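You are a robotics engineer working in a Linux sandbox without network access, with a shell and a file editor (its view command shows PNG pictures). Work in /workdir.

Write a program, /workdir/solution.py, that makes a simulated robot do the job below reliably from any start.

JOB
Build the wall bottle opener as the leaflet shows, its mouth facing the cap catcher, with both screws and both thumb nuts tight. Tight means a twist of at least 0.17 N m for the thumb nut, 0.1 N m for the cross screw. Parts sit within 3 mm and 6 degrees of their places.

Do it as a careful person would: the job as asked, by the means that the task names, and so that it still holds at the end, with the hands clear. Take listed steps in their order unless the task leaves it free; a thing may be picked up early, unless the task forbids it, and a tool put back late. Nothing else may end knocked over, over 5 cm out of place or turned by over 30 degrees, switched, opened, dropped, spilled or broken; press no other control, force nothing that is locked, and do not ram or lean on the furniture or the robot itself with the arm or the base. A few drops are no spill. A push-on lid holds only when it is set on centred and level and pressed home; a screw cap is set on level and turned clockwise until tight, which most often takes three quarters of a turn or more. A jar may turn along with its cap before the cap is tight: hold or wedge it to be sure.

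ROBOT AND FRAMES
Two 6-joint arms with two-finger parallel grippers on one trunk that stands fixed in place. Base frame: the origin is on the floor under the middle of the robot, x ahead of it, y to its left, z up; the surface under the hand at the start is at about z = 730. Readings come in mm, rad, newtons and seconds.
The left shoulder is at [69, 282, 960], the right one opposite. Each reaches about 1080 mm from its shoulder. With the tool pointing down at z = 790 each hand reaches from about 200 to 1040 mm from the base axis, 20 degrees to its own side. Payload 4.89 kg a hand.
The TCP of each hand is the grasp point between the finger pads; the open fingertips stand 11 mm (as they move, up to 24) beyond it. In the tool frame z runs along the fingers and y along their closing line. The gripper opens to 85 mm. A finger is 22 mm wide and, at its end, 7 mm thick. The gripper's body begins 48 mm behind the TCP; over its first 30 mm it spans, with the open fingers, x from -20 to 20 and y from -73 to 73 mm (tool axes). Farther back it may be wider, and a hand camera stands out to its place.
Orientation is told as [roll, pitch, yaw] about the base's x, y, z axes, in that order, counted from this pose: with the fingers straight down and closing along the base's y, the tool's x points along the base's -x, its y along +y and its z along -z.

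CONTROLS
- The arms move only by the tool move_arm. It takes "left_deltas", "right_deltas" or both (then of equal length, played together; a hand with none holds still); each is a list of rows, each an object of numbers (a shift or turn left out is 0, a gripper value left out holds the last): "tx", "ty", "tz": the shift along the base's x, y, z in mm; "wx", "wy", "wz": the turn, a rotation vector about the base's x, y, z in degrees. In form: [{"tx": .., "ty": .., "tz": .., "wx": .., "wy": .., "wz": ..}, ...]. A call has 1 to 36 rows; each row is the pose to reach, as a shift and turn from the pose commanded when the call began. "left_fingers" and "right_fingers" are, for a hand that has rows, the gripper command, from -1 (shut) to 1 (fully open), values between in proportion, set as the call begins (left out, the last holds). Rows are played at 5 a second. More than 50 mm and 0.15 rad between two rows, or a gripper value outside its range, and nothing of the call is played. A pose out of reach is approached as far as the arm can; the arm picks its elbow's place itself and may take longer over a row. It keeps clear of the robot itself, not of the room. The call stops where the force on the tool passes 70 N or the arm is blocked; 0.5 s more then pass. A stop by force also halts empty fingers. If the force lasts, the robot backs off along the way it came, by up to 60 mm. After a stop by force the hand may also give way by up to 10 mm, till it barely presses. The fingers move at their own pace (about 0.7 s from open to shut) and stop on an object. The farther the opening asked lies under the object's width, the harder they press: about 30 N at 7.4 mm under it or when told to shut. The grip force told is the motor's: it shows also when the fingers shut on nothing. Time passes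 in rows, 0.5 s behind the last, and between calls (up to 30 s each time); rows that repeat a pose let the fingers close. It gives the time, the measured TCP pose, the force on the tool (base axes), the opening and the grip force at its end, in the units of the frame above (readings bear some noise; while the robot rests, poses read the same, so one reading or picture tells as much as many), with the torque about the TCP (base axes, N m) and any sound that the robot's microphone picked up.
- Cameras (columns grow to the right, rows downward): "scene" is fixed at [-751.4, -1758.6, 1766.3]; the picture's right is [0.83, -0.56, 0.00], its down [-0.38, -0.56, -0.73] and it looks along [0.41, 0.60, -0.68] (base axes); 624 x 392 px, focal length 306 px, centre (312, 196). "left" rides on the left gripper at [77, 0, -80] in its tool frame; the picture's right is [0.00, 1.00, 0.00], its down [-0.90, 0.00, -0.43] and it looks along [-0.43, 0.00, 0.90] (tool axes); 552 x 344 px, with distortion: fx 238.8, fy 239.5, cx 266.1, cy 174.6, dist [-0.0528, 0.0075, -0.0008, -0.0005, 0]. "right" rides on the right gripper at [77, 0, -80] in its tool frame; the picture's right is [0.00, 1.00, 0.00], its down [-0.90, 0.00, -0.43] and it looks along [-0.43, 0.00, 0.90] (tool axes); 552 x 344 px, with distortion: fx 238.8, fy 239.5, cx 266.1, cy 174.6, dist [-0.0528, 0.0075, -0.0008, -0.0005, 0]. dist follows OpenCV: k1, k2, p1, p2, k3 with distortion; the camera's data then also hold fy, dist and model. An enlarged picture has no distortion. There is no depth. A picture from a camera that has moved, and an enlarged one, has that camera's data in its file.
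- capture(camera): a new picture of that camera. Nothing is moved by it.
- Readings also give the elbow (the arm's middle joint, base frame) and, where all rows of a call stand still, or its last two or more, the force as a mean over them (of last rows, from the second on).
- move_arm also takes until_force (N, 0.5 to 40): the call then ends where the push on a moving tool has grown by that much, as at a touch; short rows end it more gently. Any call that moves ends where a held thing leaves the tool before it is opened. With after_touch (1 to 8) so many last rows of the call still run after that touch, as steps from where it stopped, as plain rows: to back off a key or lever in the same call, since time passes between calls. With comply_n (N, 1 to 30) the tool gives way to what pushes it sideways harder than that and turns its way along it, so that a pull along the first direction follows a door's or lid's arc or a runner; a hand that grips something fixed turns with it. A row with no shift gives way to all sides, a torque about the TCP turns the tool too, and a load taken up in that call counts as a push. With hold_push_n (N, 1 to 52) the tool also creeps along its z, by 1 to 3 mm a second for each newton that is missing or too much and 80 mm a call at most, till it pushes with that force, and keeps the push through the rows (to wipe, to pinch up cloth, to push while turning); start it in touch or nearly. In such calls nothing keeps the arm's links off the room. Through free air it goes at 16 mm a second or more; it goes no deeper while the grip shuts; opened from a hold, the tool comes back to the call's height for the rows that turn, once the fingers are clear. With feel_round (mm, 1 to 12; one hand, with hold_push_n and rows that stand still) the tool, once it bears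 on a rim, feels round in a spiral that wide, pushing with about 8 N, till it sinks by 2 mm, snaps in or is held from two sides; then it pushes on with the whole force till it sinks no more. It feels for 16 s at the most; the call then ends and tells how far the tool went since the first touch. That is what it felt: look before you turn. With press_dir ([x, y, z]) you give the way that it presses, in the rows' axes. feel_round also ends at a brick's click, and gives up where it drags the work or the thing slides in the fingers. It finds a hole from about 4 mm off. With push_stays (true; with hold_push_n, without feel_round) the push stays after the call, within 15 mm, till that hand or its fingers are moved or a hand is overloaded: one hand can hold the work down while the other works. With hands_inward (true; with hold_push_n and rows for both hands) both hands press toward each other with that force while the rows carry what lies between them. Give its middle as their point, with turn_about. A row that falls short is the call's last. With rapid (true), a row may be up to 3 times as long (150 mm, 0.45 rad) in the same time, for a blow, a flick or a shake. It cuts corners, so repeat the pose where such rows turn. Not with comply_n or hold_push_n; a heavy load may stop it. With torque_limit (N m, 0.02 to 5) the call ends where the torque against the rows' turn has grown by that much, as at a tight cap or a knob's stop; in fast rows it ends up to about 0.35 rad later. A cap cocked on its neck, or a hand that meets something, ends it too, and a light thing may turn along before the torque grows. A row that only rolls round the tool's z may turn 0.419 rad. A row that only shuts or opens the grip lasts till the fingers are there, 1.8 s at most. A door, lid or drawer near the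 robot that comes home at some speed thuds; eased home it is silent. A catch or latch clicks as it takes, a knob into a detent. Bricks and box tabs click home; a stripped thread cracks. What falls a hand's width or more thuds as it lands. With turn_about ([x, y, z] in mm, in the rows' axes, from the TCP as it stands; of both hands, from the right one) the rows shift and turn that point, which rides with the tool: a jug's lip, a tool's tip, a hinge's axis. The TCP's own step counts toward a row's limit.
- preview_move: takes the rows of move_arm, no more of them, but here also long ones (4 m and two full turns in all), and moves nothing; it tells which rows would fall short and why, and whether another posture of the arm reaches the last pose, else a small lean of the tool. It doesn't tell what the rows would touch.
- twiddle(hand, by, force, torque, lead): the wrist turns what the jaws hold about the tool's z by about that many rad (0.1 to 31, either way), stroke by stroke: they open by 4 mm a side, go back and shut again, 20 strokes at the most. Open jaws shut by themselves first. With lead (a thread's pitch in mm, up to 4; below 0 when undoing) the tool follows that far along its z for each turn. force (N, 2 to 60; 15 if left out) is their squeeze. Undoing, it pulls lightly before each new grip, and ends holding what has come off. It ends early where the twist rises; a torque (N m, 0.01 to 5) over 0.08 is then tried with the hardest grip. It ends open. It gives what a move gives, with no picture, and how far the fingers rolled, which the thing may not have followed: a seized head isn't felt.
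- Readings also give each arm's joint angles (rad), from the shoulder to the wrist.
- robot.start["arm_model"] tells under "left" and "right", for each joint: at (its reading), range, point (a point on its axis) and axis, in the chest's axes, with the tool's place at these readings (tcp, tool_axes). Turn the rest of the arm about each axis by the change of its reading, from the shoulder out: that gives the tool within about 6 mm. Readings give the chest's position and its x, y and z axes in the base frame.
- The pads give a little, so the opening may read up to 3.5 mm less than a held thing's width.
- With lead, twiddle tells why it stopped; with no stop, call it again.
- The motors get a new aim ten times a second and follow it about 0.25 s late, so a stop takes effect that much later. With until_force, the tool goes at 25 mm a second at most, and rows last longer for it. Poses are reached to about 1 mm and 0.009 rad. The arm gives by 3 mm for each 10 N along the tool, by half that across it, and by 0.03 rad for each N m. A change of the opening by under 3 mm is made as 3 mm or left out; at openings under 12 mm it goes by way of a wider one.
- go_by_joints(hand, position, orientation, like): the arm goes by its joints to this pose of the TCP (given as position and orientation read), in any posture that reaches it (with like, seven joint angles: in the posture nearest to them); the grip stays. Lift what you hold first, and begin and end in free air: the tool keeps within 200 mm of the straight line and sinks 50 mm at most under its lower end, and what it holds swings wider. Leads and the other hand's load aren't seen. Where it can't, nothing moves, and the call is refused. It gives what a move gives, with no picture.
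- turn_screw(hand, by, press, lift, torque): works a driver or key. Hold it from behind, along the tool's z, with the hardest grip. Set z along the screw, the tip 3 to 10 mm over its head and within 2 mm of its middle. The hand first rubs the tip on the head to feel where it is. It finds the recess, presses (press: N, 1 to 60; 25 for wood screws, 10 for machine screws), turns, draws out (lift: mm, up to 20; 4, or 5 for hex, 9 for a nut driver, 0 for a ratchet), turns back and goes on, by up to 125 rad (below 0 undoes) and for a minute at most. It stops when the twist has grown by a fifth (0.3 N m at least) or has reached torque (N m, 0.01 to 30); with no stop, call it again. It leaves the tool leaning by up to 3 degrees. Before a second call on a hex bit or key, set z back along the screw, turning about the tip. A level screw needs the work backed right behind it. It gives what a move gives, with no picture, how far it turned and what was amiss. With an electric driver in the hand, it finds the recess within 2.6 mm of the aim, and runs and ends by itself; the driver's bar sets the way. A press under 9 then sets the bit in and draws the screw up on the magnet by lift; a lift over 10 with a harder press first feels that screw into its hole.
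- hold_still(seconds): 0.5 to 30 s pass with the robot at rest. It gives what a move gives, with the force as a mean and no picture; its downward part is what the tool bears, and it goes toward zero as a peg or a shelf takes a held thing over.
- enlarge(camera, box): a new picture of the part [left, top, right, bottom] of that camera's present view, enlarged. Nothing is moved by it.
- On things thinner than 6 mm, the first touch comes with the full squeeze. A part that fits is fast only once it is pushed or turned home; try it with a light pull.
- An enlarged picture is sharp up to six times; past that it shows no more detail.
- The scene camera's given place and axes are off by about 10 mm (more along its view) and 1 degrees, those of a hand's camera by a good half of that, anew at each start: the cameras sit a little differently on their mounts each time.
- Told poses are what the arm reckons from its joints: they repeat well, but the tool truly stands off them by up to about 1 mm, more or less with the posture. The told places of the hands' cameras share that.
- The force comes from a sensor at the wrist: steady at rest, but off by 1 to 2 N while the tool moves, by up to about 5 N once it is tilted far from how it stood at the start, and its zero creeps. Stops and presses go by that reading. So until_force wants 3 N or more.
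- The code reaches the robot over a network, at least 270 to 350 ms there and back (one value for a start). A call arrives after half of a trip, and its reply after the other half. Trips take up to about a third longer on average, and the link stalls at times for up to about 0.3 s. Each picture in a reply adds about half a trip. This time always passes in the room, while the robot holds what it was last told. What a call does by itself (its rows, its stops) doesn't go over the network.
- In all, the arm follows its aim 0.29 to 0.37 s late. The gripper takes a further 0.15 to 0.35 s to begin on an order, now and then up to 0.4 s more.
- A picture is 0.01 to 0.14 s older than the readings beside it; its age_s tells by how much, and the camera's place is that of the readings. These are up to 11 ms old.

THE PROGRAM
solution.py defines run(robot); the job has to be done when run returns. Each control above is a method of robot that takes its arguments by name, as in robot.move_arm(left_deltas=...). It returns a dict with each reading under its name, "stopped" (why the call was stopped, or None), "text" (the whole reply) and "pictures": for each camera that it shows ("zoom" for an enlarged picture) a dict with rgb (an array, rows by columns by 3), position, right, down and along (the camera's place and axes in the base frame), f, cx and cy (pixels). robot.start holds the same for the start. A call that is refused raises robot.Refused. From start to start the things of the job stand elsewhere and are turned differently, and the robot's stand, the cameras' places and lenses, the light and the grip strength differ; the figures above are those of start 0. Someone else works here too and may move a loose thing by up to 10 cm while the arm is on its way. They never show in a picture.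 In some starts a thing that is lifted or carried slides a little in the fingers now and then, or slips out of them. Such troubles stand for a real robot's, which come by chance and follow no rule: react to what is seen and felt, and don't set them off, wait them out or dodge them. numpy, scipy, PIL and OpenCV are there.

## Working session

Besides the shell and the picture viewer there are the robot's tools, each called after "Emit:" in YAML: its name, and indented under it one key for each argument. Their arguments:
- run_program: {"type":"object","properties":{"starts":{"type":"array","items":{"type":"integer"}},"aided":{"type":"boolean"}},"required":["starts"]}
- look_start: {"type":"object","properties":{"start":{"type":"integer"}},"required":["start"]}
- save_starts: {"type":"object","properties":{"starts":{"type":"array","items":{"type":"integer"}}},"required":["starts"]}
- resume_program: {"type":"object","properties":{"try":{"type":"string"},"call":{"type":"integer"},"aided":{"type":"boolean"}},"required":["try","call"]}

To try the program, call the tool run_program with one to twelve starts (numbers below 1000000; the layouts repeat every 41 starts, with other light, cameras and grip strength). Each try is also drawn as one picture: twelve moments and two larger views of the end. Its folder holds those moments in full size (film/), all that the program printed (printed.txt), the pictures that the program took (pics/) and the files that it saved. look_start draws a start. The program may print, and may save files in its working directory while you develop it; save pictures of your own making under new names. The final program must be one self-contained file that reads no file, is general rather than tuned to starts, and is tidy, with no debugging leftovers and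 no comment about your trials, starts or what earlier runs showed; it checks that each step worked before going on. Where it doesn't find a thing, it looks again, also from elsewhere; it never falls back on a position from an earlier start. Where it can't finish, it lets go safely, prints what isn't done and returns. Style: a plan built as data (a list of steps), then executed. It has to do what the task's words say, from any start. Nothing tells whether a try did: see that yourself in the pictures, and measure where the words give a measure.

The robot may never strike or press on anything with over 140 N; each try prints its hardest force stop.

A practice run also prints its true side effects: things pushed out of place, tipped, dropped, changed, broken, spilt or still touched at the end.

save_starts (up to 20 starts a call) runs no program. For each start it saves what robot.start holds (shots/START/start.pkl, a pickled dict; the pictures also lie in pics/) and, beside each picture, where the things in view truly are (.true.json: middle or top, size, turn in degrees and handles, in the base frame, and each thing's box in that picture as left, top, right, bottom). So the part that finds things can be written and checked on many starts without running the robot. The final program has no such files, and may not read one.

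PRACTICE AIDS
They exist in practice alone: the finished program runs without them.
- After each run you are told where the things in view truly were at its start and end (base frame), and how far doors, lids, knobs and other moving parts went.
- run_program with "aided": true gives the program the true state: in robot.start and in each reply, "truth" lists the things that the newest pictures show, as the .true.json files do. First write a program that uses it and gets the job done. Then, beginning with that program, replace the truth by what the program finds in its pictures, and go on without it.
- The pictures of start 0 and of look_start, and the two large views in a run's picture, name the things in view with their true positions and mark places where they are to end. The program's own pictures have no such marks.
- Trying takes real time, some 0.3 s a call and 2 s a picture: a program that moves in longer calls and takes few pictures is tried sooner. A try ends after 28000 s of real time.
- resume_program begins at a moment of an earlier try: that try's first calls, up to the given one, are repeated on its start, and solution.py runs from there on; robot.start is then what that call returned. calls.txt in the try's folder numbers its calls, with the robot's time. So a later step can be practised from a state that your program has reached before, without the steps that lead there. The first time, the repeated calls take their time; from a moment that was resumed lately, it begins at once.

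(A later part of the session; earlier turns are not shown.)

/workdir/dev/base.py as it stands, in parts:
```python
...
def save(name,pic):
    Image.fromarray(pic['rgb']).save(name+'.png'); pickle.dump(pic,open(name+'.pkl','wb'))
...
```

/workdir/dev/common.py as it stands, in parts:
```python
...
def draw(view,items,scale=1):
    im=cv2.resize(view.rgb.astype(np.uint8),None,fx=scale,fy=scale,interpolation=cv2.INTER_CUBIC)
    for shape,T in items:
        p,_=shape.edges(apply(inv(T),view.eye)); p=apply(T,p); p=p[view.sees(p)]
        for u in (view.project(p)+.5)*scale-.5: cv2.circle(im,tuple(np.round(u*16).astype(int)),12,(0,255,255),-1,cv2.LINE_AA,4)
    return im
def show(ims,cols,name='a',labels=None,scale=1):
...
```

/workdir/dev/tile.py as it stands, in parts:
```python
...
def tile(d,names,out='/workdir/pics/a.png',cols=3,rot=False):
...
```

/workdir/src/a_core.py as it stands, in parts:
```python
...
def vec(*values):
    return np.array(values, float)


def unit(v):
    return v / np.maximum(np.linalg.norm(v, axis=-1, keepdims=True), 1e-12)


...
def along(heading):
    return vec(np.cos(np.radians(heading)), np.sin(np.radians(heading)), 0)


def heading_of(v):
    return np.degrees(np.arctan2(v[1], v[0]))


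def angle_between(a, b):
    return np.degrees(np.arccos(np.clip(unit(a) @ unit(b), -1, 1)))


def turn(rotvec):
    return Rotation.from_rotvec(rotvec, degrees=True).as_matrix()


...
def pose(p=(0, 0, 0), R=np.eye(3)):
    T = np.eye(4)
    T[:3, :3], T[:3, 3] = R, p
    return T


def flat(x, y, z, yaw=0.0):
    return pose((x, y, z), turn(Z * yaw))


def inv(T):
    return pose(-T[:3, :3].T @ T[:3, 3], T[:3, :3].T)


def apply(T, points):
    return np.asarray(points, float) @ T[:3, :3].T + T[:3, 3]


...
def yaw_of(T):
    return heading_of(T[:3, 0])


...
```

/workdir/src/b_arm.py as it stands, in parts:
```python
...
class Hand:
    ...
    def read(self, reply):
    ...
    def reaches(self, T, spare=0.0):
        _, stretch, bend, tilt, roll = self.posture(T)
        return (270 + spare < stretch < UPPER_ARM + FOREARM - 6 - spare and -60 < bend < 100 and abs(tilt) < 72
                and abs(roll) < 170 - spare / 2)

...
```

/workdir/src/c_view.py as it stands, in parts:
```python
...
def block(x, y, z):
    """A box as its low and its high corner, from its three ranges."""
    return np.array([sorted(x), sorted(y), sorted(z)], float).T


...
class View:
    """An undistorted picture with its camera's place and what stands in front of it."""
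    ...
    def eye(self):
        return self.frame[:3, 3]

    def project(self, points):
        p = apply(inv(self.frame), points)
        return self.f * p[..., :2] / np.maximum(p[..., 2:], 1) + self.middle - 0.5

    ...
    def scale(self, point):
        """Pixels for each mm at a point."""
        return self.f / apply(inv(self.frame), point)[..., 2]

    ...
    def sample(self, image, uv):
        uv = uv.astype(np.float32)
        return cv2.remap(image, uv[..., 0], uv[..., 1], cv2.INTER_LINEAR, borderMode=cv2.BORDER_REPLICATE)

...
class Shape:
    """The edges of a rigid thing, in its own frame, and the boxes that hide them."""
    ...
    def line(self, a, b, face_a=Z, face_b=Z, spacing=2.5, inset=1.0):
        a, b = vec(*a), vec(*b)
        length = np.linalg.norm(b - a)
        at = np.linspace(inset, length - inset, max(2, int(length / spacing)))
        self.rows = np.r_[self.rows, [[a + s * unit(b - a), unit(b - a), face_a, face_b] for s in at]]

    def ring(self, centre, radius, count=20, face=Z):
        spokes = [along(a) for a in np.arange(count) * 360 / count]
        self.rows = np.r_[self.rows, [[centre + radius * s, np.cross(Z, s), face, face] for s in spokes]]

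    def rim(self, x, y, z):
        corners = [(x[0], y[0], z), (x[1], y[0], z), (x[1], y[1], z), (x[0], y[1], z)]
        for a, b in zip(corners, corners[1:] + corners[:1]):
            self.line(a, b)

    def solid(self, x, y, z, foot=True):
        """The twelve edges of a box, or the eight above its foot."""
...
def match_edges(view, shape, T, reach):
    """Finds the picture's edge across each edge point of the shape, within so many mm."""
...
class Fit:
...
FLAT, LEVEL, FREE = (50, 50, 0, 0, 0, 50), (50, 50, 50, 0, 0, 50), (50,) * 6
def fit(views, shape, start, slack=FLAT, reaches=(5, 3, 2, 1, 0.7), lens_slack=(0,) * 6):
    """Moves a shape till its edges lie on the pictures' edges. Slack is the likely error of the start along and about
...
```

```bash
cd /workdir && cat src/c_view.py dev/common.py dev/cal1.py dev/collect2.py
```

```text
# ---------------------------------------------------------------------------------------------------------------------
# Pictures, and fitting known shapes to them
# ---------------------------------------------------------------------------------------------------------------------


def block(x, y, z):
    """A box as its low and its high corner, from its three ranges."""
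    return np.array([sorted(x), sorted(y), sorted(z)], float).T


def hidden(points, eye, boxes):
    """Which points lie behind or in one of the boxes, seen from the eye."""
    out = np.zeros(len(points), bool)
    ray = points - eye
    ray = np.where(np.abs(ray) < 1e-9, 1e-9, ray)
    for low, high in boxes:
        a, b = (low - eye) / ray, (high - eye) / ray
        enter, leave = np.minimum(a, b).max(1), np.maximum(a, b).min(1)
        out |= (enter < leave) & (enter < 1) & (leave > 0)
    return out


def finger_boxes(opening, margin=0.0):
    """The fingers and their links, in the tool frame."""
    tip, m = fingertip(opening), margin
    boxes = [block((-20 - m, 20 + m), (-45 - m, 45 + m), (-80, -48 + m))]
    for s in (-1, 1):
        inner = opening / 2 - m
        boxes += [block((-11 - m, 11 + m), (s * inner, s * (opening / 2 + 7.5 + m)), (tip - 38, tip + m)),
                  block((-8 - m, 8 + m), (s * inner, s * (opening / 2 + 14 + m)), (tip - 38, tip - 6 + m)),
                  block((-20 - m, 20 + m), (s * max(inner - 30, 0), s * (opening / 2 + 24 + m)), (-70, tip - 37 + m)),
                  block((-14 - m, 14 + m), (0, s * (50 + 0.27 * opening + m)), (-80, tip - 45 + m))]
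    return boxes


class View:
    """An undistorted picture with its camera's place and what stands in front of it."""

    def __init__(self, picture, lens_error, opening):
        self.rgb = picture["rgb"].astype(np.float32)
        self.f, self.middle = picture["f"], vec(picture["cx"], picture["cy"])
        axes = np.column_stack([picture["right"], picture["down"], picture["along"]])
        self.told = pose(picture["position"], Rotation.from_matrix(axes).as_matrix())
        self.frame = self.told @ lens_error
        self.tool = self.told @ inv(CAMERA_MOUNT)
        self.screens = [(self.tool, finger_boxes(opening, 1.5))]
        self.tone = cv2.GaussianBlur(np.log(self.rgb + 25), (0, 0), 0.8)

    @property
    def eye(self):
        return self.frame[:3, 3]

    def project(self, points):
        p = apply(inv(self.frame), points)
        return self.f * p[..., :2] / np.maximum(p[..., 2:], 1) + self.middle - 0.5

    def rays(self, pixels):
        xy = (np.asarray(pixels, float) + 0.5 - self.middle) / self.f
        return np.concatenate([xy, np.ones_like(xy[..., :1])], -1) @ self.frame[:3, :3].T

    def at_height(self, pixels, z):
        ray = self.rays(pixels)
        return self.eye + ray * (z - self.eye[2]) / ray[..., 2:]

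    def scale(self, point):
        """Pixels for each mm at a point."""
        return self.f / apply(inv(self.frame), point)[..., 2]

    def sees(self, points, border=3):
        uv = self.project(points)
        seen = np.all((uv > border) & (uv < vec(*self.rgb.shape[1::-1]) - 1 - border), axis=1)
        for T, boxes in self.screens:
            seen &= ~hidden(apply(inv(T), points), apply(inv(T), self.eye), boxes)
        return seen

    def sample(self, image, uv):
        uv = uv.astype(np.float32)
        return cv2.remap(image, uv[..., 0], uv[..., 1], cv2.INTER_LINEAR, borderMode=cv2.BORDER_REPLICATE)

    def steps(self, uv, normal, reach):
        """How strongly the colour changes along each normal, for offsets within the reach."""
        offsets = np.arange(-np.ceil(reach) - 1, np.ceil(reach) + 1.1, 0.5)
        line = uv[:, None] + normal[:, None] * offsets[None, :, None]
        tangent = normal[:, None, ::-1] * vec(1, -1)
        tones = sum(self.sample(self.tone, line + k * tangent) for k in (-1.5, 0, 1.5)) / 3
        change = tones[:, 2:] - tones[:, :-2]
        grey = change.mean(2, keepdims=True)
        return offsets[1:-1], np.sqrt(grey[..., 0] ** 2 + 6 * ((change - grey) ** 2).mean(2))


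class Shape:
    """The edges of a rigid thing, in its own frame, and the boxes that hide them."""

    def __init__(self):
        self.rows = np.zeros((0, 4, 3))
        self.boxes = []

    def line(self, a, b, face_a=Z, face_b=Z, spacing=2.5, inset=1.0):
        a, b = vec(*a), vec(*b)
        length = np.linalg.norm(b - a)
        at = np.linspace(inset, length - inset, max(2, int(length / spacing)))
        self.rows = np.r_[self.rows, [[a + s * unit(b - a), unit(b - a), face_a, face_b] for s in at]]

    def ring(self, centre, radius, count=20, face=Z):
        spokes = [along(a) for a in np.arange(count) * 360 / count]
        self.rows = np.r_[self.rows, [[centre + radius * s, np.cross(Z, s), face, face] for s in spokes]]

    def rim(self, x, y, z):
        corners = [(x[0], y[0], z), (x[1], y[0], z), (x[1], y[1], z), (x[0], y[1], z)]
        for a, b in zip(corners, corners[1:] + corners[:1]):
            self.line(a, b)

    def solid(self, x, y, z, foot=True):
        """The twelve edges of a box, or the eight above its foot."""
        box = block(x, y, z)
        self.boxes.append(box + [[0.2], [-0.2]])
        for axis, i, j in itertools.product(range(3), (0, 1), (0, 1)):
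            u, v = (axis + 1) % 3, (axis + 2) % 3
            a, b = box.copy()
            a[u] = b[u] = box[i, u]
            a[v] = b[v] = box[j, v]
            if foot or b[2] > box[0, 2]:
                self.line(a, b, np.eye(3)[u] * (2 * i - 1), np.eye(3)[v] * (2 * j - 1))

    def edges(self, eye):
        """The points and directions of the edges that show from an eye."""
        points, tangents, face_a, face_b = self.rows.transpose(1, 0, 2)
        sight = unit(eye - points)
        shows = np.maximum((sight * face_a).sum(1), (sight * face_b).sum(1)) > 0.05
        shows &= ~hidden(points, eye, self.boxes)
        return points[shows], tangents[shows]


def nudge(T, delta):
    return T @ pose(delta[:3], turn(delta[3:]))


def match_edges(view, shape, T, reach):
    """Finds the picture's edge across each edge point of the shape, within so many mm."""
    points, tangents = shape.edges(apply(inv(T), view.eye))
    seen = view.sees(apply(T, points))
    points, tangents = points[seen], tangents[seen]
    if len(points) == 0:
        return points, np.zeros((0, 2)), np.zeros(0), np.zeros(0)
    uv = view.project(apply(T, points))
    normal = unit(view.project(apply(T, points + 0.2 * tangents)) - uv)[:, ::-1] * vec(1, -1)
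    reach = max(reach * view.scale(apply(T, points.mean(0))), 2.0)
    offsets, step = view.steps(uv, normal, reach)
    peaks = (step[:, 1:-1] >= step[:, :-2]) & (step[:, 1:-1] > step[:, 2:])
    worth = np.sqrt(step[:, 1:-1]) * peaks * np.exp(-(offsets[1:-1] / reach) ** 2)
    best, row = worth.argmax(1) + 1, np.arange(len(uv))
    before, peak, after = step[row, best - 1], step[row, best], step[row, best + 1]
    offset = offsets[best] + 0.25 * (after - before) / np.maximum(2 * peak - before - after, 1e-6)
    weight = np.clip((peak - 0.012) / 0.05, 0, 1) * peaks[row, best - 1]
    return points, normal, (uv * normal).sum(1) + offset * (weight > 0), weight


@dataclass
class Fit:
    pose: np.ndarray
    support: float
    count: int


FLAT, LEVEL, FREE = (50, 50, 0, 0, 0, 50), (50, 50, 50, 0, 0, 50), (50,) * 6


def fit(views, shape, start, slack=FLAT, reaches=(5, 3, 2, 1, 0.7), lens_slack=(0,) * 6):
    """Moves a shape till its edges lie on the pictures' edges. Slack is the likely error of the start along and about
    each of the shape's axes; with lens_slack the camera's place on its hand is found as well."""
    sigma = vec(*slack, *lens_slack)
    free = np.flatnonzero(sigma)
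    frames = [view.frame for view in views]
    delta = np.zeros(12)

    def misses(d, matches):
        out = []
        for view, frame, (points, normal, target, _) in zip(views, frames, matches):
            view.frame = nudge(frame, d[6:])
            out.append((view.project(apply(nudge(start, d[:6]), points)) * normal).sum(1) - target)
        return np.concatenate(out)

    for reach in reaches:
        matches = [match_edges(view, shape, nudge(start, delta[:6]), reach) for view in views]
        weight = np.concatenate([m[3] for m in matches])
        if len(weight) < 8:
            return Fit(start, 0.0, 0)
        pixel = np.concatenate([np.full(len(m[3]), view.scale(start[:3, 3])) for view, m in zip(views, matches)])
        slope = np.column_stack([misses(delta + 0.01 * np.eye(12)[i], matches) for i in free])
        miss = misses(delta, matches)
        slope = (slope - miss[:, None]) / 0.01
        change = np.zeros(len(free))
        for width in (1.0, 0.6, 0.4, 0.3, 0.3):
            trust = weight / (1 + ((miss + slope @ change) / np.maximum(width * reach * pixel, 0.5)) ** 2) ** 2
            normal_matrix = slope.T @ (slope * trust[:, None]) + np.diag(sigma[free] ** -2.0)
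            change = -np.linalg.solve(normal_matrix, slope.T @ (trust * miss) + delta[free] / sigma[free] ** 2)
        delta[free] += change
        miss = misses(delta, matches)
    agrees = np.abs(miss) < np.maximum(0.5 * reaches[-1] * pixel, 0.9)
    return Fit(nudge(start, delta[:6]), float(np.mean(agrees * np.minimum(2 * weight, 1))), len(miss))
import pickle,glob,sys,os,time
from PIL import Image, ImageDraw
for _f in sorted(glob.glob('/workdir/src/*.py')): exec(compile(open(_f).read(),_f,'exec'))
np.set_printoptions(precision=2,suppress=True,linewidth=200)
def draw(view,items,scale=1):
    im=cv2.resize(view.rgb.astype(np.uint8),None,fx=scale,fy=scale,interpolation=cv2.INTER_CUBIC)
    for shape,T in items:
        p,_=shape.edges(apply(inv(T),view.eye)); p=apply(T,p); p=p[view.sees(p)]
        for u in (view.project(p)+.5)*scale-.5: cv2.circle(im,tuple(np.round(u*16).astype(int)),12,(0,255,255),-1,cv2.LINE_AA,4)
    return im
def show(ims,cols,name='a',labels=None,scale=1):
    ims=[np.clip(i,0,255).astype(np.uint8) for i in ims]
    if scale!=1: ims=[cv2.resize(i,None,fx=scale,fy=scale,interpolation=cv2.INTER_AREA) for i in ims]
    h=max(i.shape[0] for i in ims); w=max(i.shape[1] for i in ims)
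    out=Image.new('RGB',(w*cols,h*((len(ims)+cols-1)//cols)))
    for k,i in enumerate(ims):
        p=Image.fromarray(i).convert('RGB')
        if labels: ImageDraw.Draw(p).text((3,3),str(labels[k]),fill=(255,255,0))
        out.paste(p,(k%cols*w,k//cols*h))
    out.save(f'/workdir/pics/{name}.png')
def data9():
    return {int(r.split('start')[1]):pickle.load(open(r+'/data.pkl','rb')) for r in glob.glob('/workdir/runs/009*')}
import pickle,glob,sys
exec(open('/workdir/src/a_core.py').read()); exec(open('/workdir/src/b_arm.py').read()); exec(open('/workdir/src/c_view.py').read())
np.set_printoptions(precision=2,suppress=True,linewidth=200)
D=dict(top=18,L=150,W=65,px0=-102.3,px1=-49.7,pw=40.3,pd=2,hy=30,hr=2.8,hx=-76,gx=-132,gr=4.5,gR=7.5,g0=36,g1=142,gi=46.7,go=57.3,b0=124,b1=134.6)
def board(d):
    s=Shape(); t=d['top']
    s.rim((-d['L'],d['L']),(-d['W'],d['W']),t)
    n=[len(s.rows)]
    def ln(a,b,cnt):
        a,b=vec(*a),vec(*b); u=unit(b-a)
        s.rows=np.r_[s.rows,[[a+(b-a)*q,u,Z,Z] for q in (np.arange(cnt)+.5)/cnt]]
    s.rows=s.rows[:0]
    for sg in (-1,1):
        ln((-148,sg*d['W'],t),(148,sg*d['W'],t),80); ln((sg*d['L'],-63,t),(sg*d['L'],63,t),40)
        ln((-100,sg*d['pw'],t),(-52,sg*d['pw'],t),20)
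        ln((39,sg*d['go'],t),(139,sg*d['go'],t),40); ln((39,sg*d['gi'],t),(120,sg*d['gi'],t),30)
        ln((d['g0'],sg*48,t),(d['g0'],sg*56,t),6); ln((d['g1'],sg*48,t),(d['g1'],sg*56,t),6)
        s.ring(vec(d['hx'],sg*d['hy'],t-d['pd']),d['hr'],16)
    for k in ('px0','px1'): ln((d[k],-38,t),(d[k],38,t),30)
    for k in ('b0','b1'): ln((d[k],-45,t),(d[k],45,t),35)
    s.ring(vec(d['gx'],0,t),d['gr'],20); s.ring(vec(d['gx'],0,t),d['gR'],20)
    return s
def draw(view,shape,T,scale=2):
    im=cv2.resize(view.rgb.astype(np.uint8),None,fx=scale,fy=scale,interpolation=cv2.INTER_CUBIC)
    p,_=shape.edges(apply(inv(T),view.eye)); p=apply(T,p); p=p[view.sees(p)]
    for u in (view.project(p)+.5)*scale-.5: cv2.circle(im,tuple(np.round(u*16).astype(int)),14,(0,255,255),-1,cv2.LINE_AA,4)
    return im
if __name__=='__main__':
  sets=[]
  for r in sorted(glob.glob('/workdir/runs/008*')):
    d=pickle.load(open(r+'/data.pkl','rb')); b=d['truth']['oak backboard']
    for side in ('left','right'):
        V=[View(s['pic'],np.eye(4),s['opening']) for s in d['shots'] if s['side']==side and s['tag']=='cal']
        T=flat(*b['centre'][:2],730,b['yaw'])
        f=fit(V,board(D),T,LEVEL,(10,8,6,4,3,2,2,1.5,1),(6,6,6,.7,.7,.7))
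        e=inv(V[0].told)@V[0].frame
        print(r[-8:],side,len(V),f.pose[:3,3],round(yaw_of(f.pose),2),b['centre'],round(f.support,2),e[:3,3],rotvec_of(e[:3,:3]))
        sets.append((V,f.pose))
  pickle.dump(sets,open('/tmp/sets.pkl','wb'))
  from PIL import Image
  V,T=sets[2]
  Image.fromarray(np.hstack([draw(V[i],board(D),T) for i in (2,7)])).save('/workdir/pics/a.png')


def run(robot):
    import pickle
    L, R = Hand(robot, 'left'), Hand(robot, 'right')
    truth = {}
    def note(reply):
        for t in reply.get('truth', []):
            truth[t['name'], tuple(t['centre'])] = t
    note(robot.start)
    out = []
    park = {h: pose((480, 470 * h.sign, 1000), tool_axes()) for h in (L, R)}
    def shot(h, tag, box):
        reply = robot.enlarge(camera=h.side, box=[int(v) for v in box]); note(reply)
        out.append(dict(side=h.side, tag=tag, pic=reply['pictures']['zoom'], pose=h.pose, opening=h.opening, box=box))
    R.move(park[R])
    for h in (L, R):
        for x, y, lean in ((600, 330, 0), (800, 330, 12), (770, 70, 12), (600, 70, 0)):
            h.move(pose((x, y * h.sign, 1060), tool_axes(0, lean)))
            shot(h, 'survey', (106, 4, 426, 204))
        b = [t for t in truth.values() if t['name'] == 'oak backboard']
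        if not b:
            note(robot.capture(camera=h.side)); b = [t for t in truth.values() if t['name'] == 'oak backboard']
        b = vec(*b[0]['centre']); b[2] = 750
        c = b.copy()
        while not h.reaches(pose(c + Z * 230, tool_axes()), 5):
            c += 5 * unit((h.base - c) * vec(1, 1, 0))
        hd = h.posture(pose(c, tool_axes()))[0]
        h.move(pose(c + Z * 230, tool_axes(hd)))
        shot(h, 'cal', (110, 40, 422, 234))
        for yaw in (0, -120, 120):
            h.move(pose(c + Z * 120, tool_axes(hd + yaw)))
            shot(h, 'cal', (46, 20, 486, 294))
        h.move(pose(c + Z * 120, tool_axes(hd)), opening=0)
        shot(h, 'fing', (206, 175, 326, 250))
        h.move(park[h], opening=85)
    sizes = {'thumb nut': 70, 'cross screw': 50, 'cast opener': 120, 'front slat': 160, 'panel rack': 200, 'cross screwdriver': 250}
    for h in (L, R):
        for t in list(truth.values()):
            if t['name'] not in sizes or (t['centre'][1] > 0) != (h is L):
                continue
            c = vec(*t['centre'])
            hd = h.posture(pose(c, tool_axes()))[0]
            z = 845 if sizes[t['name']] < 170 else 900
            for lean, back in ((0, -50), (0, 0), (10, 30), (20, 60), (30, 90), (35, 130), (35, 170)):
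                T = pose(np.r_[c[:2], z] - back * along(hd), tool_axes(hd, lean, hd))
                if h.reaches(T, 3) and T[0, 3] < 930:
                    break
            h.move(shifted(h.aim, Z * (900 - h.aim[2, 3])), shifted(T, Z * (900 - z)), T)
            p = apply(inv(h.pose @ CAMERA_MOUNT), c)
            uv = p[:2] / p[2] * 239 + (266, 174)
            r = sizes[t['name']] / 2 * 239 / p[2]
            shot(h, (t['name'], tuple(t['centre'])), (max(uv[0] - r * 1.6, 0), max(uv[1] - r, 0), min(uv[0] + r * 1.6, 552), min(uv[1] + r, 344)))
        h.move(shifted(h.aim, Z * (900 - h.aim[2, 3])), park[h])
    pickle.dump(dict(shots=out, truth=list(truth.values())), open('data.pkl', 'wb'))
```

```bash
cd /workdir && ls start0/pics runs/ pics | head -80; python3 - <<'E'
import json
d=json.load(open('/workdir/shots/0/pics/000_scene.true.json')) if __import__('os').path.exists('/workdir/shots/0/pics/000_scene.true.json') else None
import glob
print(glob.glob('/workdir/shots/0/**',recursive=True))
if d:
    for t in d if isinstance(d,list) else d.get('things',d): print(t)
E
```

```text
pics:
a.png
b.png
m0.png
m12.png
m18.png
m24.png
m30.png
m36.png
m6.png

runs/:
002_start1
005_start0
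006_start0
007_start0
008_start0
008_start12
008_start24
008_start5
009_start14
009_start17
009_start18
009_start2
009_start20
009_start26
009_start28
009_start33
009_start34
009_start37
009_start38
009_start9

start0/pics:
000_left.json
000_left.png
000_right.json
000_right.png
000_scene.json
000_scene.png
['/workdir/shots/0/', '/workdir/shots/0/start.pkl', '/workdir/shots/0/pics', '/workdir/shots/0/pics/000_scene.png', '/workdir/shots/0/pics/000_left.json', '/workdir/shots/0/pics/000_left.png', '/workdir/shots/0/pics/000_scene.json', '/workdir/shots/0/pics/000_scene.true.json', '/workdir/shots/0/pics/000_right.true.json', '/workdir/shots/0/pics/000_right.png', '/workdir/shots/0/pics/000_left.true.json', '/workdir/shots/0/pics/000_right.json']
{'name': 'oak backboard', 'centre': [744.0, 70.0, 771.0], 'size': [300.0, 130.0, 82.0], 'yaw': -90.0, 'tilt': 0, 'foot_top_z': [730.0, 812.0], 'box': [316, 78, 353, 97]}
{'name': 'notched catcher side', 'centre': [615.0, -180.0, 766.0], 'size': [10.0, 104.0, 56.0], 'yaw': -75.0, 'tilt': 0, 'foot_top_z': [738.0, 794.0], 'box': [336, 94, 346, 106]}
{'name': 'notched catcher side', 'centre': [627.0, -227.0, 766.0], 'size': [10.0, 104.0, 56.0], 'yaw': -75.0, 'tilt': 0, 'foot_top_z': [738.0, 794.0], 'box': [342, 96, 352, 109]}
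{'name': 'catcher bottom', 'centre': [640.0, -273.0, 762.0], 'size': [10.0, 93.0, 49.0], 'yaw': -75.0, 'tilt': 0, 'foot_top_z': [738.0, 787.0], 'box': [348, 99, 357, 110]}
{'name': 'front slat', 'centre': [779.0, -195.0, 736.0], 'size': [34.0, 122.0, 12.0], 'yaw': -35.0, 'tilt': 0, 'foot_top_z': [730.0, 742.0], 'box': [356, 95, 363, 104]}
{'name': 'front slat', 'centre': [849.0, -324.0, 736.0], 'size': [34.0, 122.0, 12.0], 'yaw': -69.0, 'tilt': 0, 'foot_top_z': [730.0, 742.0], 'box': [373, 99, 384, 108]}
{'name': 'cast opener', 'centre': [544.0, 289.0, 746.0], 'size': [52.0, 80.0, 33.0], 'yaw': 145.0, 'tilt': 0, 'foot_top_z': [730.0, 763.0], 'box': [294, 79, 301, 86]}
{'name': 'thumb nut', 'centre': [907.0, -14.0, 737.0], 'size': [25.0, 25.0, 15.0], 'yaw': 29.0, 'tilt': 0, 'foot_top_z': [730.0, 745.0]}
{'name': 'thumb nut', 'centre': [616.0, 22.0, 737.0], 'size': [25.0, 25.0, 15.0], 'yaw': 97.0, 'tilt': 0, 'foot_top_z': [730.0, 745.0]}
{'name': 'cross screw', 'centre': [864.0, 9.0, 734.0], 'size': [11.0, 11.0, 15.0], 'yaw': 88.0, 'tilt': 74, 'foot_top_z': [727.0, 742.0]}
{'name': 'cross screw', 'centre': [758.0, 319.0, 734.0], 'size': [11.0, 11.0, 15.0], 'yaw': 104.0, 'tilt': 74, 'foot_top_z': [727.0, 742.0]}
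{'name': 'panel rack', 'centre': [627.0, -227.0, 743.0], 'size': [131.0, 70.0, 26.0], 'yaw': -75.0, 'tilt': 0, 'foot_top_z': [730.0, 756.0], 'box': [338, 102, 357, 111]}
{'name': 'cross screwdriver', 'centre': [827.0, 419.0, 745.0], 'size': [204.0, 34.0, 31.0], 'yaw': -20.0, 'tilt': 0, 'foot_top_z': [730.0, 761.0], 'handles': [[773.0, 438.0, 745.0]], 'box': [305, 69, 328, 73]}
{'name': 'opener blank', 'centre': [718.0, 558.0, 741.0], 'size': [130.0, 46.0, 22.0], 'yaw': 0.0, 'tilt': 0, 'foot_top_z': [730.0, 752.0], 'box': [293, 65, 305, 71]}
{'name': 'screw block', 'centre': [913.0, 180.0, 741.0], 'size': [90.0, 40.0, 22.0], 'yaw': -90.0, 'tilt': 0, 'foot_top_z': [730.0, 752.0], 'box': [337, 74, 347, 81]}
{'name': 'backing square', 'centre': [663.0, 640.0, 736.0], 'size': [50.0, 50.0, 12.0], 'yaw': -90.0, 'tilt': 0, 'foot_top_z': [730.0, 742.0]}
```

View /workdir/start0/pics/000_left.png

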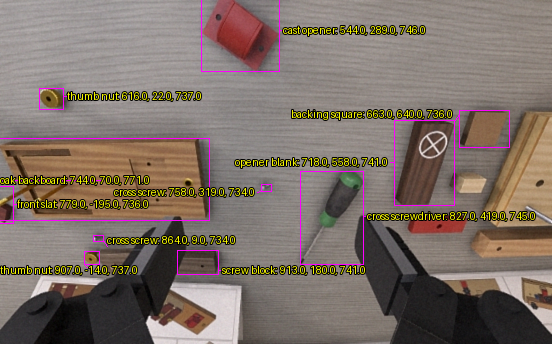

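View /workdir/start0/pics/000_right.png

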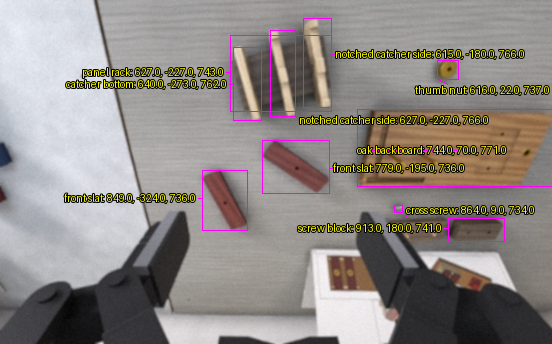

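```bash
cd /workdir && cat > /tmp/v.py <<'E'
exec(open('/workdir/dev/common.py').read())
ims=[]
for n in ['o0','o1','o2','o3','s0','s1','n0','n1','d0']:
    d=pickle.load(open(f'runs/007_start0/{n}.pkl','rb'))
    p=d['pic'] if 'pic' in d else d
    ims.append(p['rgb'])
print(d.keys())
show(ims,3,scale=0.8)
E
python3 /tmp/v.py
```

```text
dict_keys(['position', 'right', 'down', 'along', 'f', 'cx', 'cy', 'age_s', 'rgb'])
```

View /workdir/pics/a.png

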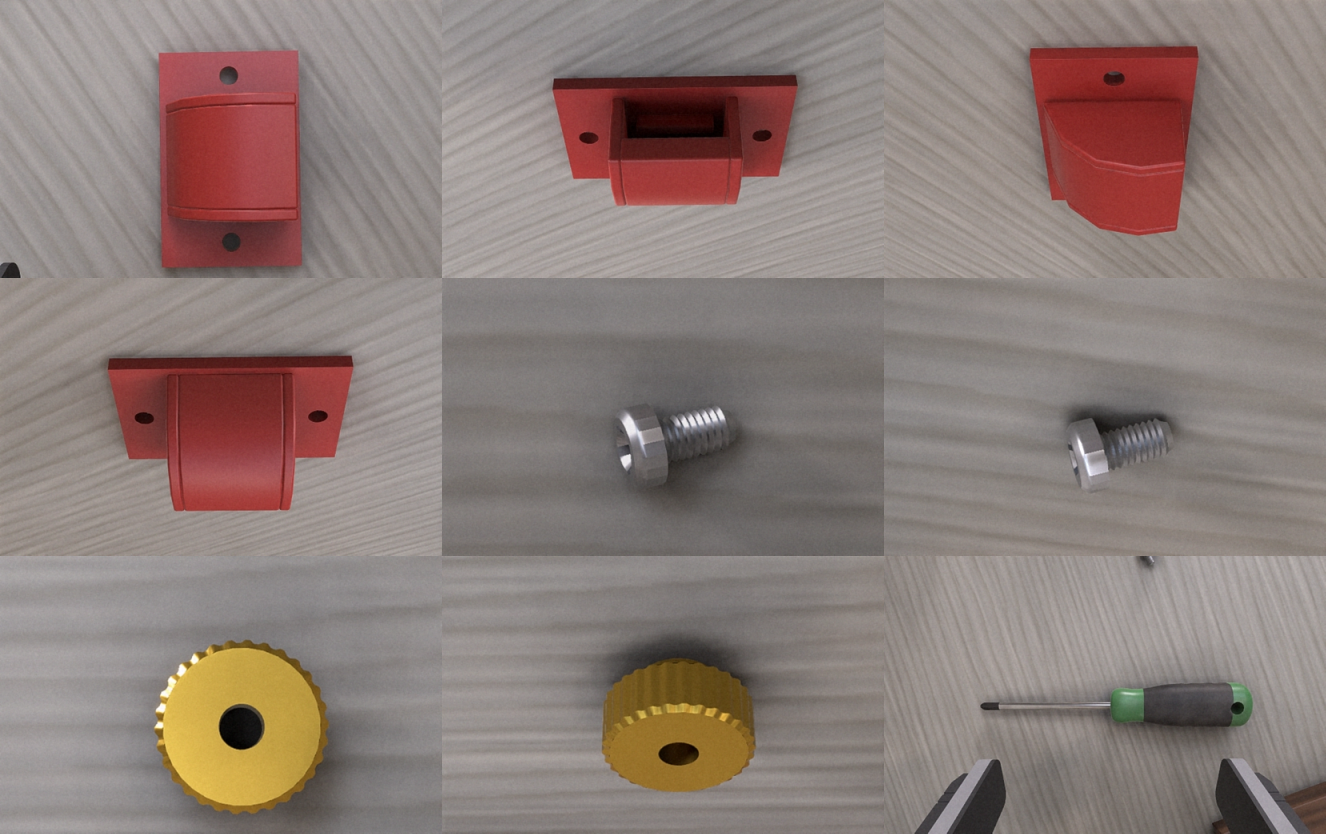

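```bash
cd /workdir && python3 - <<'E'
s=open('src/c_view.py').read()
old=s[s.index("def nudge(T, delta):"):s.index("def match_edges")]
new='''class Round:
    """The edges of a turned thing, from its outline: (radius, height) from the foot up. Rings are further circles, as
    (radius, height, the way their face looks)."""

    def __init__(self, outline, rings=(), spacing=1.0):
        self.outline, self.spacing = np.array(outline, float), spacing
        slope = unit(np.diff(self.outline, axis=0))
        self.normals = slope[:, ::-1] * vec(1, -1)
        circles = [(*self.outline[i + 1], self.normals[i], self.normals[i + 1])
                   for i in range(len(slope) - 1) if slope[i] @ slope[i + 1] < 0.85]
        circles += [(r, z, vec(*face), vec(*face)) for r, z, face in rings]
        self.rows = np.array([[r * s + z * Z, np.cross(Z, s), a[0] * s + a[1] * Z, b[0] * s + b[1] * Z]
                              for r, z, a, b in circles
                              for s in map(along, np.linspace(0, 360, max(10, int(6 * r / spacing)), endpoint=False))])

    def edges(self, eye):
        points, tangents, face_a, face_b = self.rows.transpose(1, 0, 2)
        sight = unit(eye - points)
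        shows = np.maximum((sight * face_a).sum(1), (sight * face_b).sum(1)) > 0.05
        points, tangents = [points[shows]], [tangents[shows]]
        for a, b, (out, up) in zip(self.outline, self.outline[1:], self.normals):
            length = np.linalg.norm(b - a)
            cosine = (a[0] * out - (eye[2] - a[1]) * up) / max(out * np.hypot(*eye[:2]), 1e-9)
            if abs(cosine) < 1 and length > 1.5 * self.spacing:
                for sign in (-1, 1):
                    spoke = along(heading_of(eye) + sign * np.degrees(np.arccos(cosine)))
                    ends = np.array([r * spoke + z * Z for r, z in (a, b)])
                    count = int(length / self.spacing * 1.5)
                    points.append(ends[0] + np.outer((np.arange(count) + 0.5) / count, ends[1] - ends[0]))
                    tangents.append(np.tile(unit(ends[1] - ends[0]), (count, 1)))
        points, tangents = np.concatenate(points), np.concatenate(tangents)
        path = points[:, None] + unit(eye - points)[:, None] * (self.spacing * np.arange(1, 25))[:, None]
        radius = np.interp(path[..., 2], *self.outline.T[::-1], left=0, right=0)
        shows = ~np.any(np.hypot(path[..., 0], path[..., 1]) < radius - 0.3, axis=1)
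        return points[shows], tangents[shows]


def nudge(T, delta):
    return T @ pose(delta[:3], turn(delta[3:]))


'''
s=s.replace(old,new)
old=s[s.index("def fit(views"):]
new='''def fit(views, shape, start, slack=FLAT, reaches=(5, 3, 2, 1, 0.7), about=None, lens_slack=(0,) * 6):
    """Moves a shape till its edges lie on the pictures' edges. Slack is the likely error of the start along and about
    the axes of a frame, the shape's own if none is given; with lens_slack the camera's place on its hand is found too."""
    about = start if about is None else about
    inner = inv(about) @ start
    sigma = vec(*slack, *lens_slack)
    free = np.flatnonzero(sigma)
    frames = [view.frame for view in views]
    delta = np.zeros(12)

    def placed(d):
        return nudge(about, d[:6]) @ inner

    def misses(d, matches):
        out, T = [], placed(d)
        for view, frame, (points, normal, target, _) in zip(views, frames, matches):
            view.frame = nudge(frame, d[6:]) if any(lens_slack) else frame
            out.append((view.project(apply(T, points)) * normal).sum(1) - target)
        return np.concatenate(out)

    for reach in reaches:
        matches = [match_edges(view, shape, placed(delta), reach) for view in views]
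        weight = np.concatenate([m[3] for m in matches])
        if len(weight) < 8:
            return Fit(start, 0.0, 0)
        pixel = np.concatenate([np.full(len(m[3]), view.scale(start[:3, 3])) for view, m in zip(views, matches)])
        slope = np.column_stack([misses(delta + 0.01 * np.eye(12)[i], matches) for i in free])
        miss = misses(delta, matches)
        slope = (slope - miss[:, None]) / 0.01
        change = np.zeros(len(free))
        for width in (1.0, 0.6, 0.4, 0.3, 0.3):
            trust = weight / (1 + ((miss + slope @ change) / np.maximum(width * reach * pixel, 0.5)) ** 2) ** 2
            trust /= np.maximum(pixel / 3, 1) ** 2
            normal_matrix = slope.T @ (slope * trust[:, None]) + np.diag(sigma[free] ** -2.0)
            change = -np.linalg.solve(normal_matrix, slope.T @ (trust * miss) + delta[free] / sigma[free] ** 2)
        delta[free] += change
        miss = misses(delta, matches)
    agrees = np.abs(miss) < np.maximum(0.5 * reaches[-1] * pixel, 0.9)
    return Fit(placed(delta), float(np.mean(agrees * np.minimum(2 * weight, 1))), len(miss))
'''
s=s.replace(old,new)
open('src/c_view.py','w').write(s)
E
cat > src/d_parts.py <<'E'


# ---------------------------------------------------------------------------------------------------------------------
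# The parts. Each has its origin in the middle of its foot as it stands when fitted.
# ---------------------------------------------------------------------------------------------------------------------

BOARD_TOP, POCKET_FLOOR, GROOVE_FLOOR, NOTCH_FLOOR, SLAT_TOP, STUD_TOP = 20.0, 17.0, 14.0, 64.0, 76.0, 82.0
POCKET_X, SCREW_Y, SIDE_X, SIDE_Y, BOTTOM_X, STUDS_X = -75.0, 31.0, 92.0, 52.0, 130.0, (66.0, 118.0)
FLANGE, HOOD_Y = 4.0, 20.3
HOOD = [(-23, 4), (-16.5, 22), (-5.5, 28.5), (8, 32), (22, 30), (22, 4)]


def both(half):
    return -half, half


def board_shape():
    shape = Shape()
    shape.solid(both(150), both(65), (0, BOARD_TOP), foot=False)
    shape.rim((POCKET_X - 26.6, POCKET_X + 26.6), both(40.6), BOARD_TOP)
    for s in (-1, 1):
        shape.line((39.6, 57.4 * s, BOARD_TOP), (144.4, 57.4 * s, BOARD_TOP))
        shape.line((39.6, 46.6 * s, BOARD_TOP), (124, 46.6 * s, BOARD_TOP))
        shape.line((39.6, 46.6 * s, BOARD_TOP), (39.6, 57.4 * s, BOARD_TOP))
        shape.line((BOTTOM_X + 5.4 * s, -46, BOARD_TOP), (BOTTOM_X + 5.4 * s, 46, BOARD_TOP))
        shape.ring(vec(POCKET_X, SCREW_Y * s, POCKET_FLOOR), 2.5, 12)
    for radius in (4.5, 8):
        shape.ring(vec(-131, 0, BOARD_TOP), radius)
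    return shape


def opener_shape():
    shape = Shape()
    shape.solid(both(26), both(40), (0, FLANGE))
    shape.boxes += [block((-16, 21.5), both(HOOD_Y - 0.3), (3, 21)), block((-5, 21.5), both(HOOD_Y - 0.3), (3, 28))]
    faces = [unit(vec(a[1] - b[1], 0, b[0] - a[0])) for a, b in zip(HOOD, HOOD[1:])]
    for s in (-1, 1):
        shape.ring(vec(0, SCREW_Y * s, FLANGE), 3.4, 14)
        for a, b, face in zip(HOOD, HOOD[1:], faces):
            shape.line((a[0], HOOD_Y * s, a[1]), (b[0], HOOD_Y * s, b[1]), Y * s, face, inset=0.5)
        shape.line((-23, HOOD_Y * s, FLANGE), (22, HOOD_Y * s, FLANGE), Y * s, Y * s)
        shape.line((22, 17 * s, FLANGE), (22, 17 * s, 21.5), X, X)
    shape.line((22, -HOOD_Y, 30), (22, HOOD_Y, 30), X, Z)
    shape.line((22, -17, 21.5), (22, 17, 21.5), X, X)
    return shape


def side_shape():
    shape = Shape()
    shape.boxes.append(block(both(4.8), both(51.8), (0.2, 49.8)))
    outline = [(-52, 0), (-52, 56), (-43.5, 56), (-43.5, 50), (-8.5, 50), (-8.5, 56), (8.5, 56), (8.5, 50), (43.5, 50),
               (43.5, 56), (52, 56), (52, 0), (-52, 0)]
    faces = [unit(vec(0, a[1] - b[1], b[0] - a[0])) for a, b in zip(outline, outline[1:])]
    for a, b, face, next_face in zip(outline, outline[1:], faces, faces[1:] + faces[:1]):
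        shape.line((-5, *b), (5, *b), face, next_face, spacing=1.5)
        for s in (-1, 1):
            shape.line((5 * s, *a), (5 * s, *b), X * s, face)
    return shape


def plain_shape(x, y, z, hole=None):
    shape = Shape()
    shape.solid(both(x / 2), both(y / 2), (0, z))
    if hole:
        shape.ring(Z * z, hole / 2)
        shape.ring(Z * 0, hole / 2, face=-Z)
    return shape


SCREW_SHAPE = Round([(0, 0), (2.1, 0), (3, 1.3), (3, 10), (5.5, 10), (5.5, 13.2), (3.6, 15), (0, 15)], spacing=0.5)
NUT_SHAPE = Round([(0, 0), (6.5, 0), (6.5, 5), (12.2, 5), (12.2, 14.5), (11.5, 15), (0, 15)],
                  [(3.3, 15, (0, 1)), (3.3, 0, (0, -1))])
DRIVER_SHAPE = Round([(0, 0), (1, 0), (3, 6), (3, 98), (10.5, 98), (12.5, 103), (12.5, 123), (16, 144), (16.5, 188),
                      (14, 198), (8, 204), (0, 204)], [(12.5, 123, (1, 0)), (16.5, 188, (1, 0))], spacing=2)
E
cat > /tmp/v.py <<'E'
exec(open('/workdir/dev/common.py').read())
cal=pickle.load(open('dev/cal8.pkl','rb'))
e=[v[0] for k,v in cal.items() if k[0].endswith('start0') and k[1]=='left'][0]
def V(n,run='007',e=e): return View(pickle.load(open(f'runs/{run}_start0/{n}.pkl','rb')),e,85)
ims=[]
vs=[V(n) for n in ['o0','o1','o2','o3']]
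sh=opener_shape(); f=fit(vs,sh,flat(544,289,730,145),LEVEL); print(f.pose[:3,3],yaw_of(f.pose),f.support)
ims+=[draw(v,[(sh,f.pose)]) for v in vs]
vs=[V(n) for n in ['s0','s1','s2']]
for hd in (104,104-180,14,194):
  c=flat(758,319,734,hd); T=c@pose(R=turn(Y*74))@pose(-7.5*Z)
  f=fit(vs,SCREW_SHAPE,T,(9,9,9,0,20,50),(3,2,1,.7,.5,.4),about=c); print(hd,apply(f.pose,7.5*Z),angle_between(f.pose[:3,2],Z),heading_of(f.pose[:3,2]),f.support)
  if hd==104 or f.support>best.support: best=f
ims+=[draw(v,[(SCREW_SHAPE,best.pose)]) for v in vs]
vs=[V(n) for n in ['n0','n1']]
f=fit(vs,NUT_SHAPE,flat(616,22,730),(9,9,9,0,0,0),(3,2,1,.7,.5)); print(f.pose[:3,3],f.support)
ims+=[draw(v,[(NUT_SHAPE,f.pose)]) for v in vs]
vs=[V(n) for n in ['d0','d1']]
c=flat(827,419,745,160); T=c@pose(R=turn(Y*90))@pose(-102*Z)
f=fit(vs,DRIVER_SHAPE,T,(9,9,9,0,5,50),about=c); print(apply(f.pose,102*Z),angle_between(f.pose[:3,2],Z),f.support)
ims+=[draw(v,[(DRIVER_SHAPE,f.pose)]) for v in vs]
show(ims,3,scale=0.9)
E
python3 /tmp/v.py
```

```text
[542.95 288.65 730.59] 145.6513973426489 0.7659971117973328
104 [758.12 317.77 733.61] 82.00774636302722 97.79645844314788 0.31595319509506226
-76 [756.69 317.59 734.12] 73.01866104320762 -76.43080831143706 0.6072179675102234
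14 [757.27 318.79 734.71] 84.06992103361968 14.213032413831137 0.2696418762207031
194 [758.95 319.16 734.76] 88.23400677576846 -169.18426171248169 0.2726982533931732
[614.66  21.66 729.75] 0.6852934956550598
[824.77 418.72 741.12] 86.39207243421912 0.5270155668258667
```

View /workdir/pics/a.png

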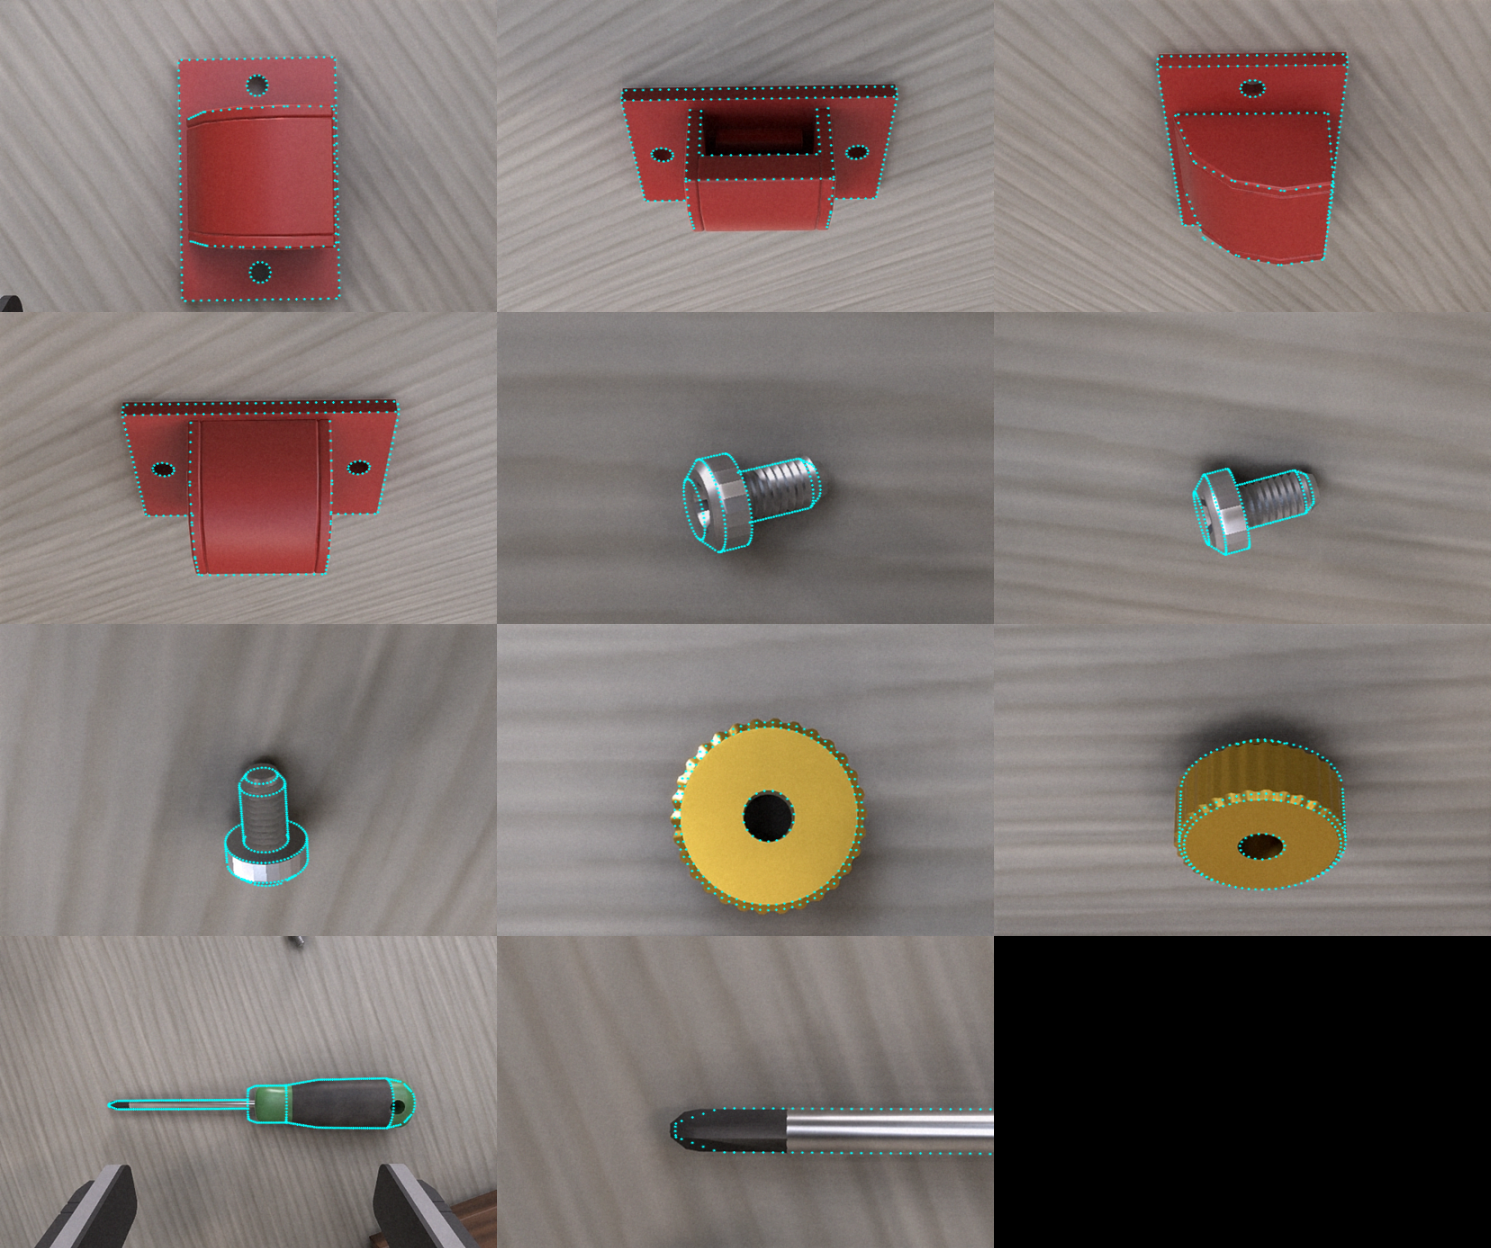

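```bash
cd /workdir && cat > /tmp/v.py <<'E'
exec(open('/workdir/dev/common.py').read())
cal=pickle.load(open('dev/cal8.pkl','rb'))
e=[v[0] for k,v in cal.items() if k[0].endswith('start0') and k[1]=='left'][0]
def V(n,run='007',e=e): return View(pickle.load(open(f'runs/{run}_start0/{n}.pkl','rb')),e,85)
def rect(v,T,z0,z1,r,k,grid):
    # plane through axis, facing the eye
    eye=apply(inv(T),v.eye); side=unit(np.cross(Z,eye))
    zz,rr=np.meshgrid(np.arange(z0,z1,1/k),np.arange(-r,r,1/k))
    P=apply(T,zz[...,None]*Z+rr[...,None]*side)
    im=np.clip(v.sample(v.rgb,v.project(P)),0,255).astype(np.uint8).copy()
    for z in np.arange(0,z1,grid):
        x=int((z-z0)*k); cv2.line(im,(x,0),(x,12),(0,255,255)); cv2.line(im,(x,im.shape[0]-12),(x,im.shape[0]),(0,255,255)); cv2.putText(im,str(int(z)),(x+2,24),0,.35,(0,0,0))
    for q in np.arange(-(r//(grid/2))*(grid/2),r,grid/2):
        y=int((q+r)*k); cv2.line(im,(0,y),(10,y),(0,255,255))
    return im
c=flat(825.5,418.7,745.5,160); T=c@pose(R=turn(Y*90))@pose(-102*Z)
vs=[V(n) for n in ['d0','d1']]
f=fit(vs,DRIVER_SHAPE,T,(9,9,0,0,0,50),about=c); print(apply(f.pose,102*Z),f.support)
ims=[rect(vs[0],f.pose,-8,212,22,6,10),rect(vs[1],f.pose,-3,30,4,40,2)]
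vs=[V(n) for n in ['s0','s1','s2']]
c=flat(758,319,734,-76); T=c@pose(R=turn(Y*74))@pose(-7.5*Z)
f=fit(vs,SCREW_SHAPE,T,(9,9,9,0,20,50),(3,2,1,.7,.5,.4),about=c)
ims.append(np.hstack([rect(v,f.pose,-3,18,7,30,2) for v in vs[:2]]))
print([np.round(apply(inv(f.pose),v.eye)) for v in vs])
h=max(i.shape[1] for i in ims)
Image.fromarray(np.vstack([np.pad(i,((0,0),(0,h-i.shape[1]),(0,0))) for i in ims])).save('pics/a.png')
E
python3 /tmp/v.py
```

```text
[824.36 418.14 745.5 ] 0.5485016703605652
[array([-144.,    4.,   52.]), array([-110., -130.,   33.]), array([-145.,    7.,  -84.])]
```

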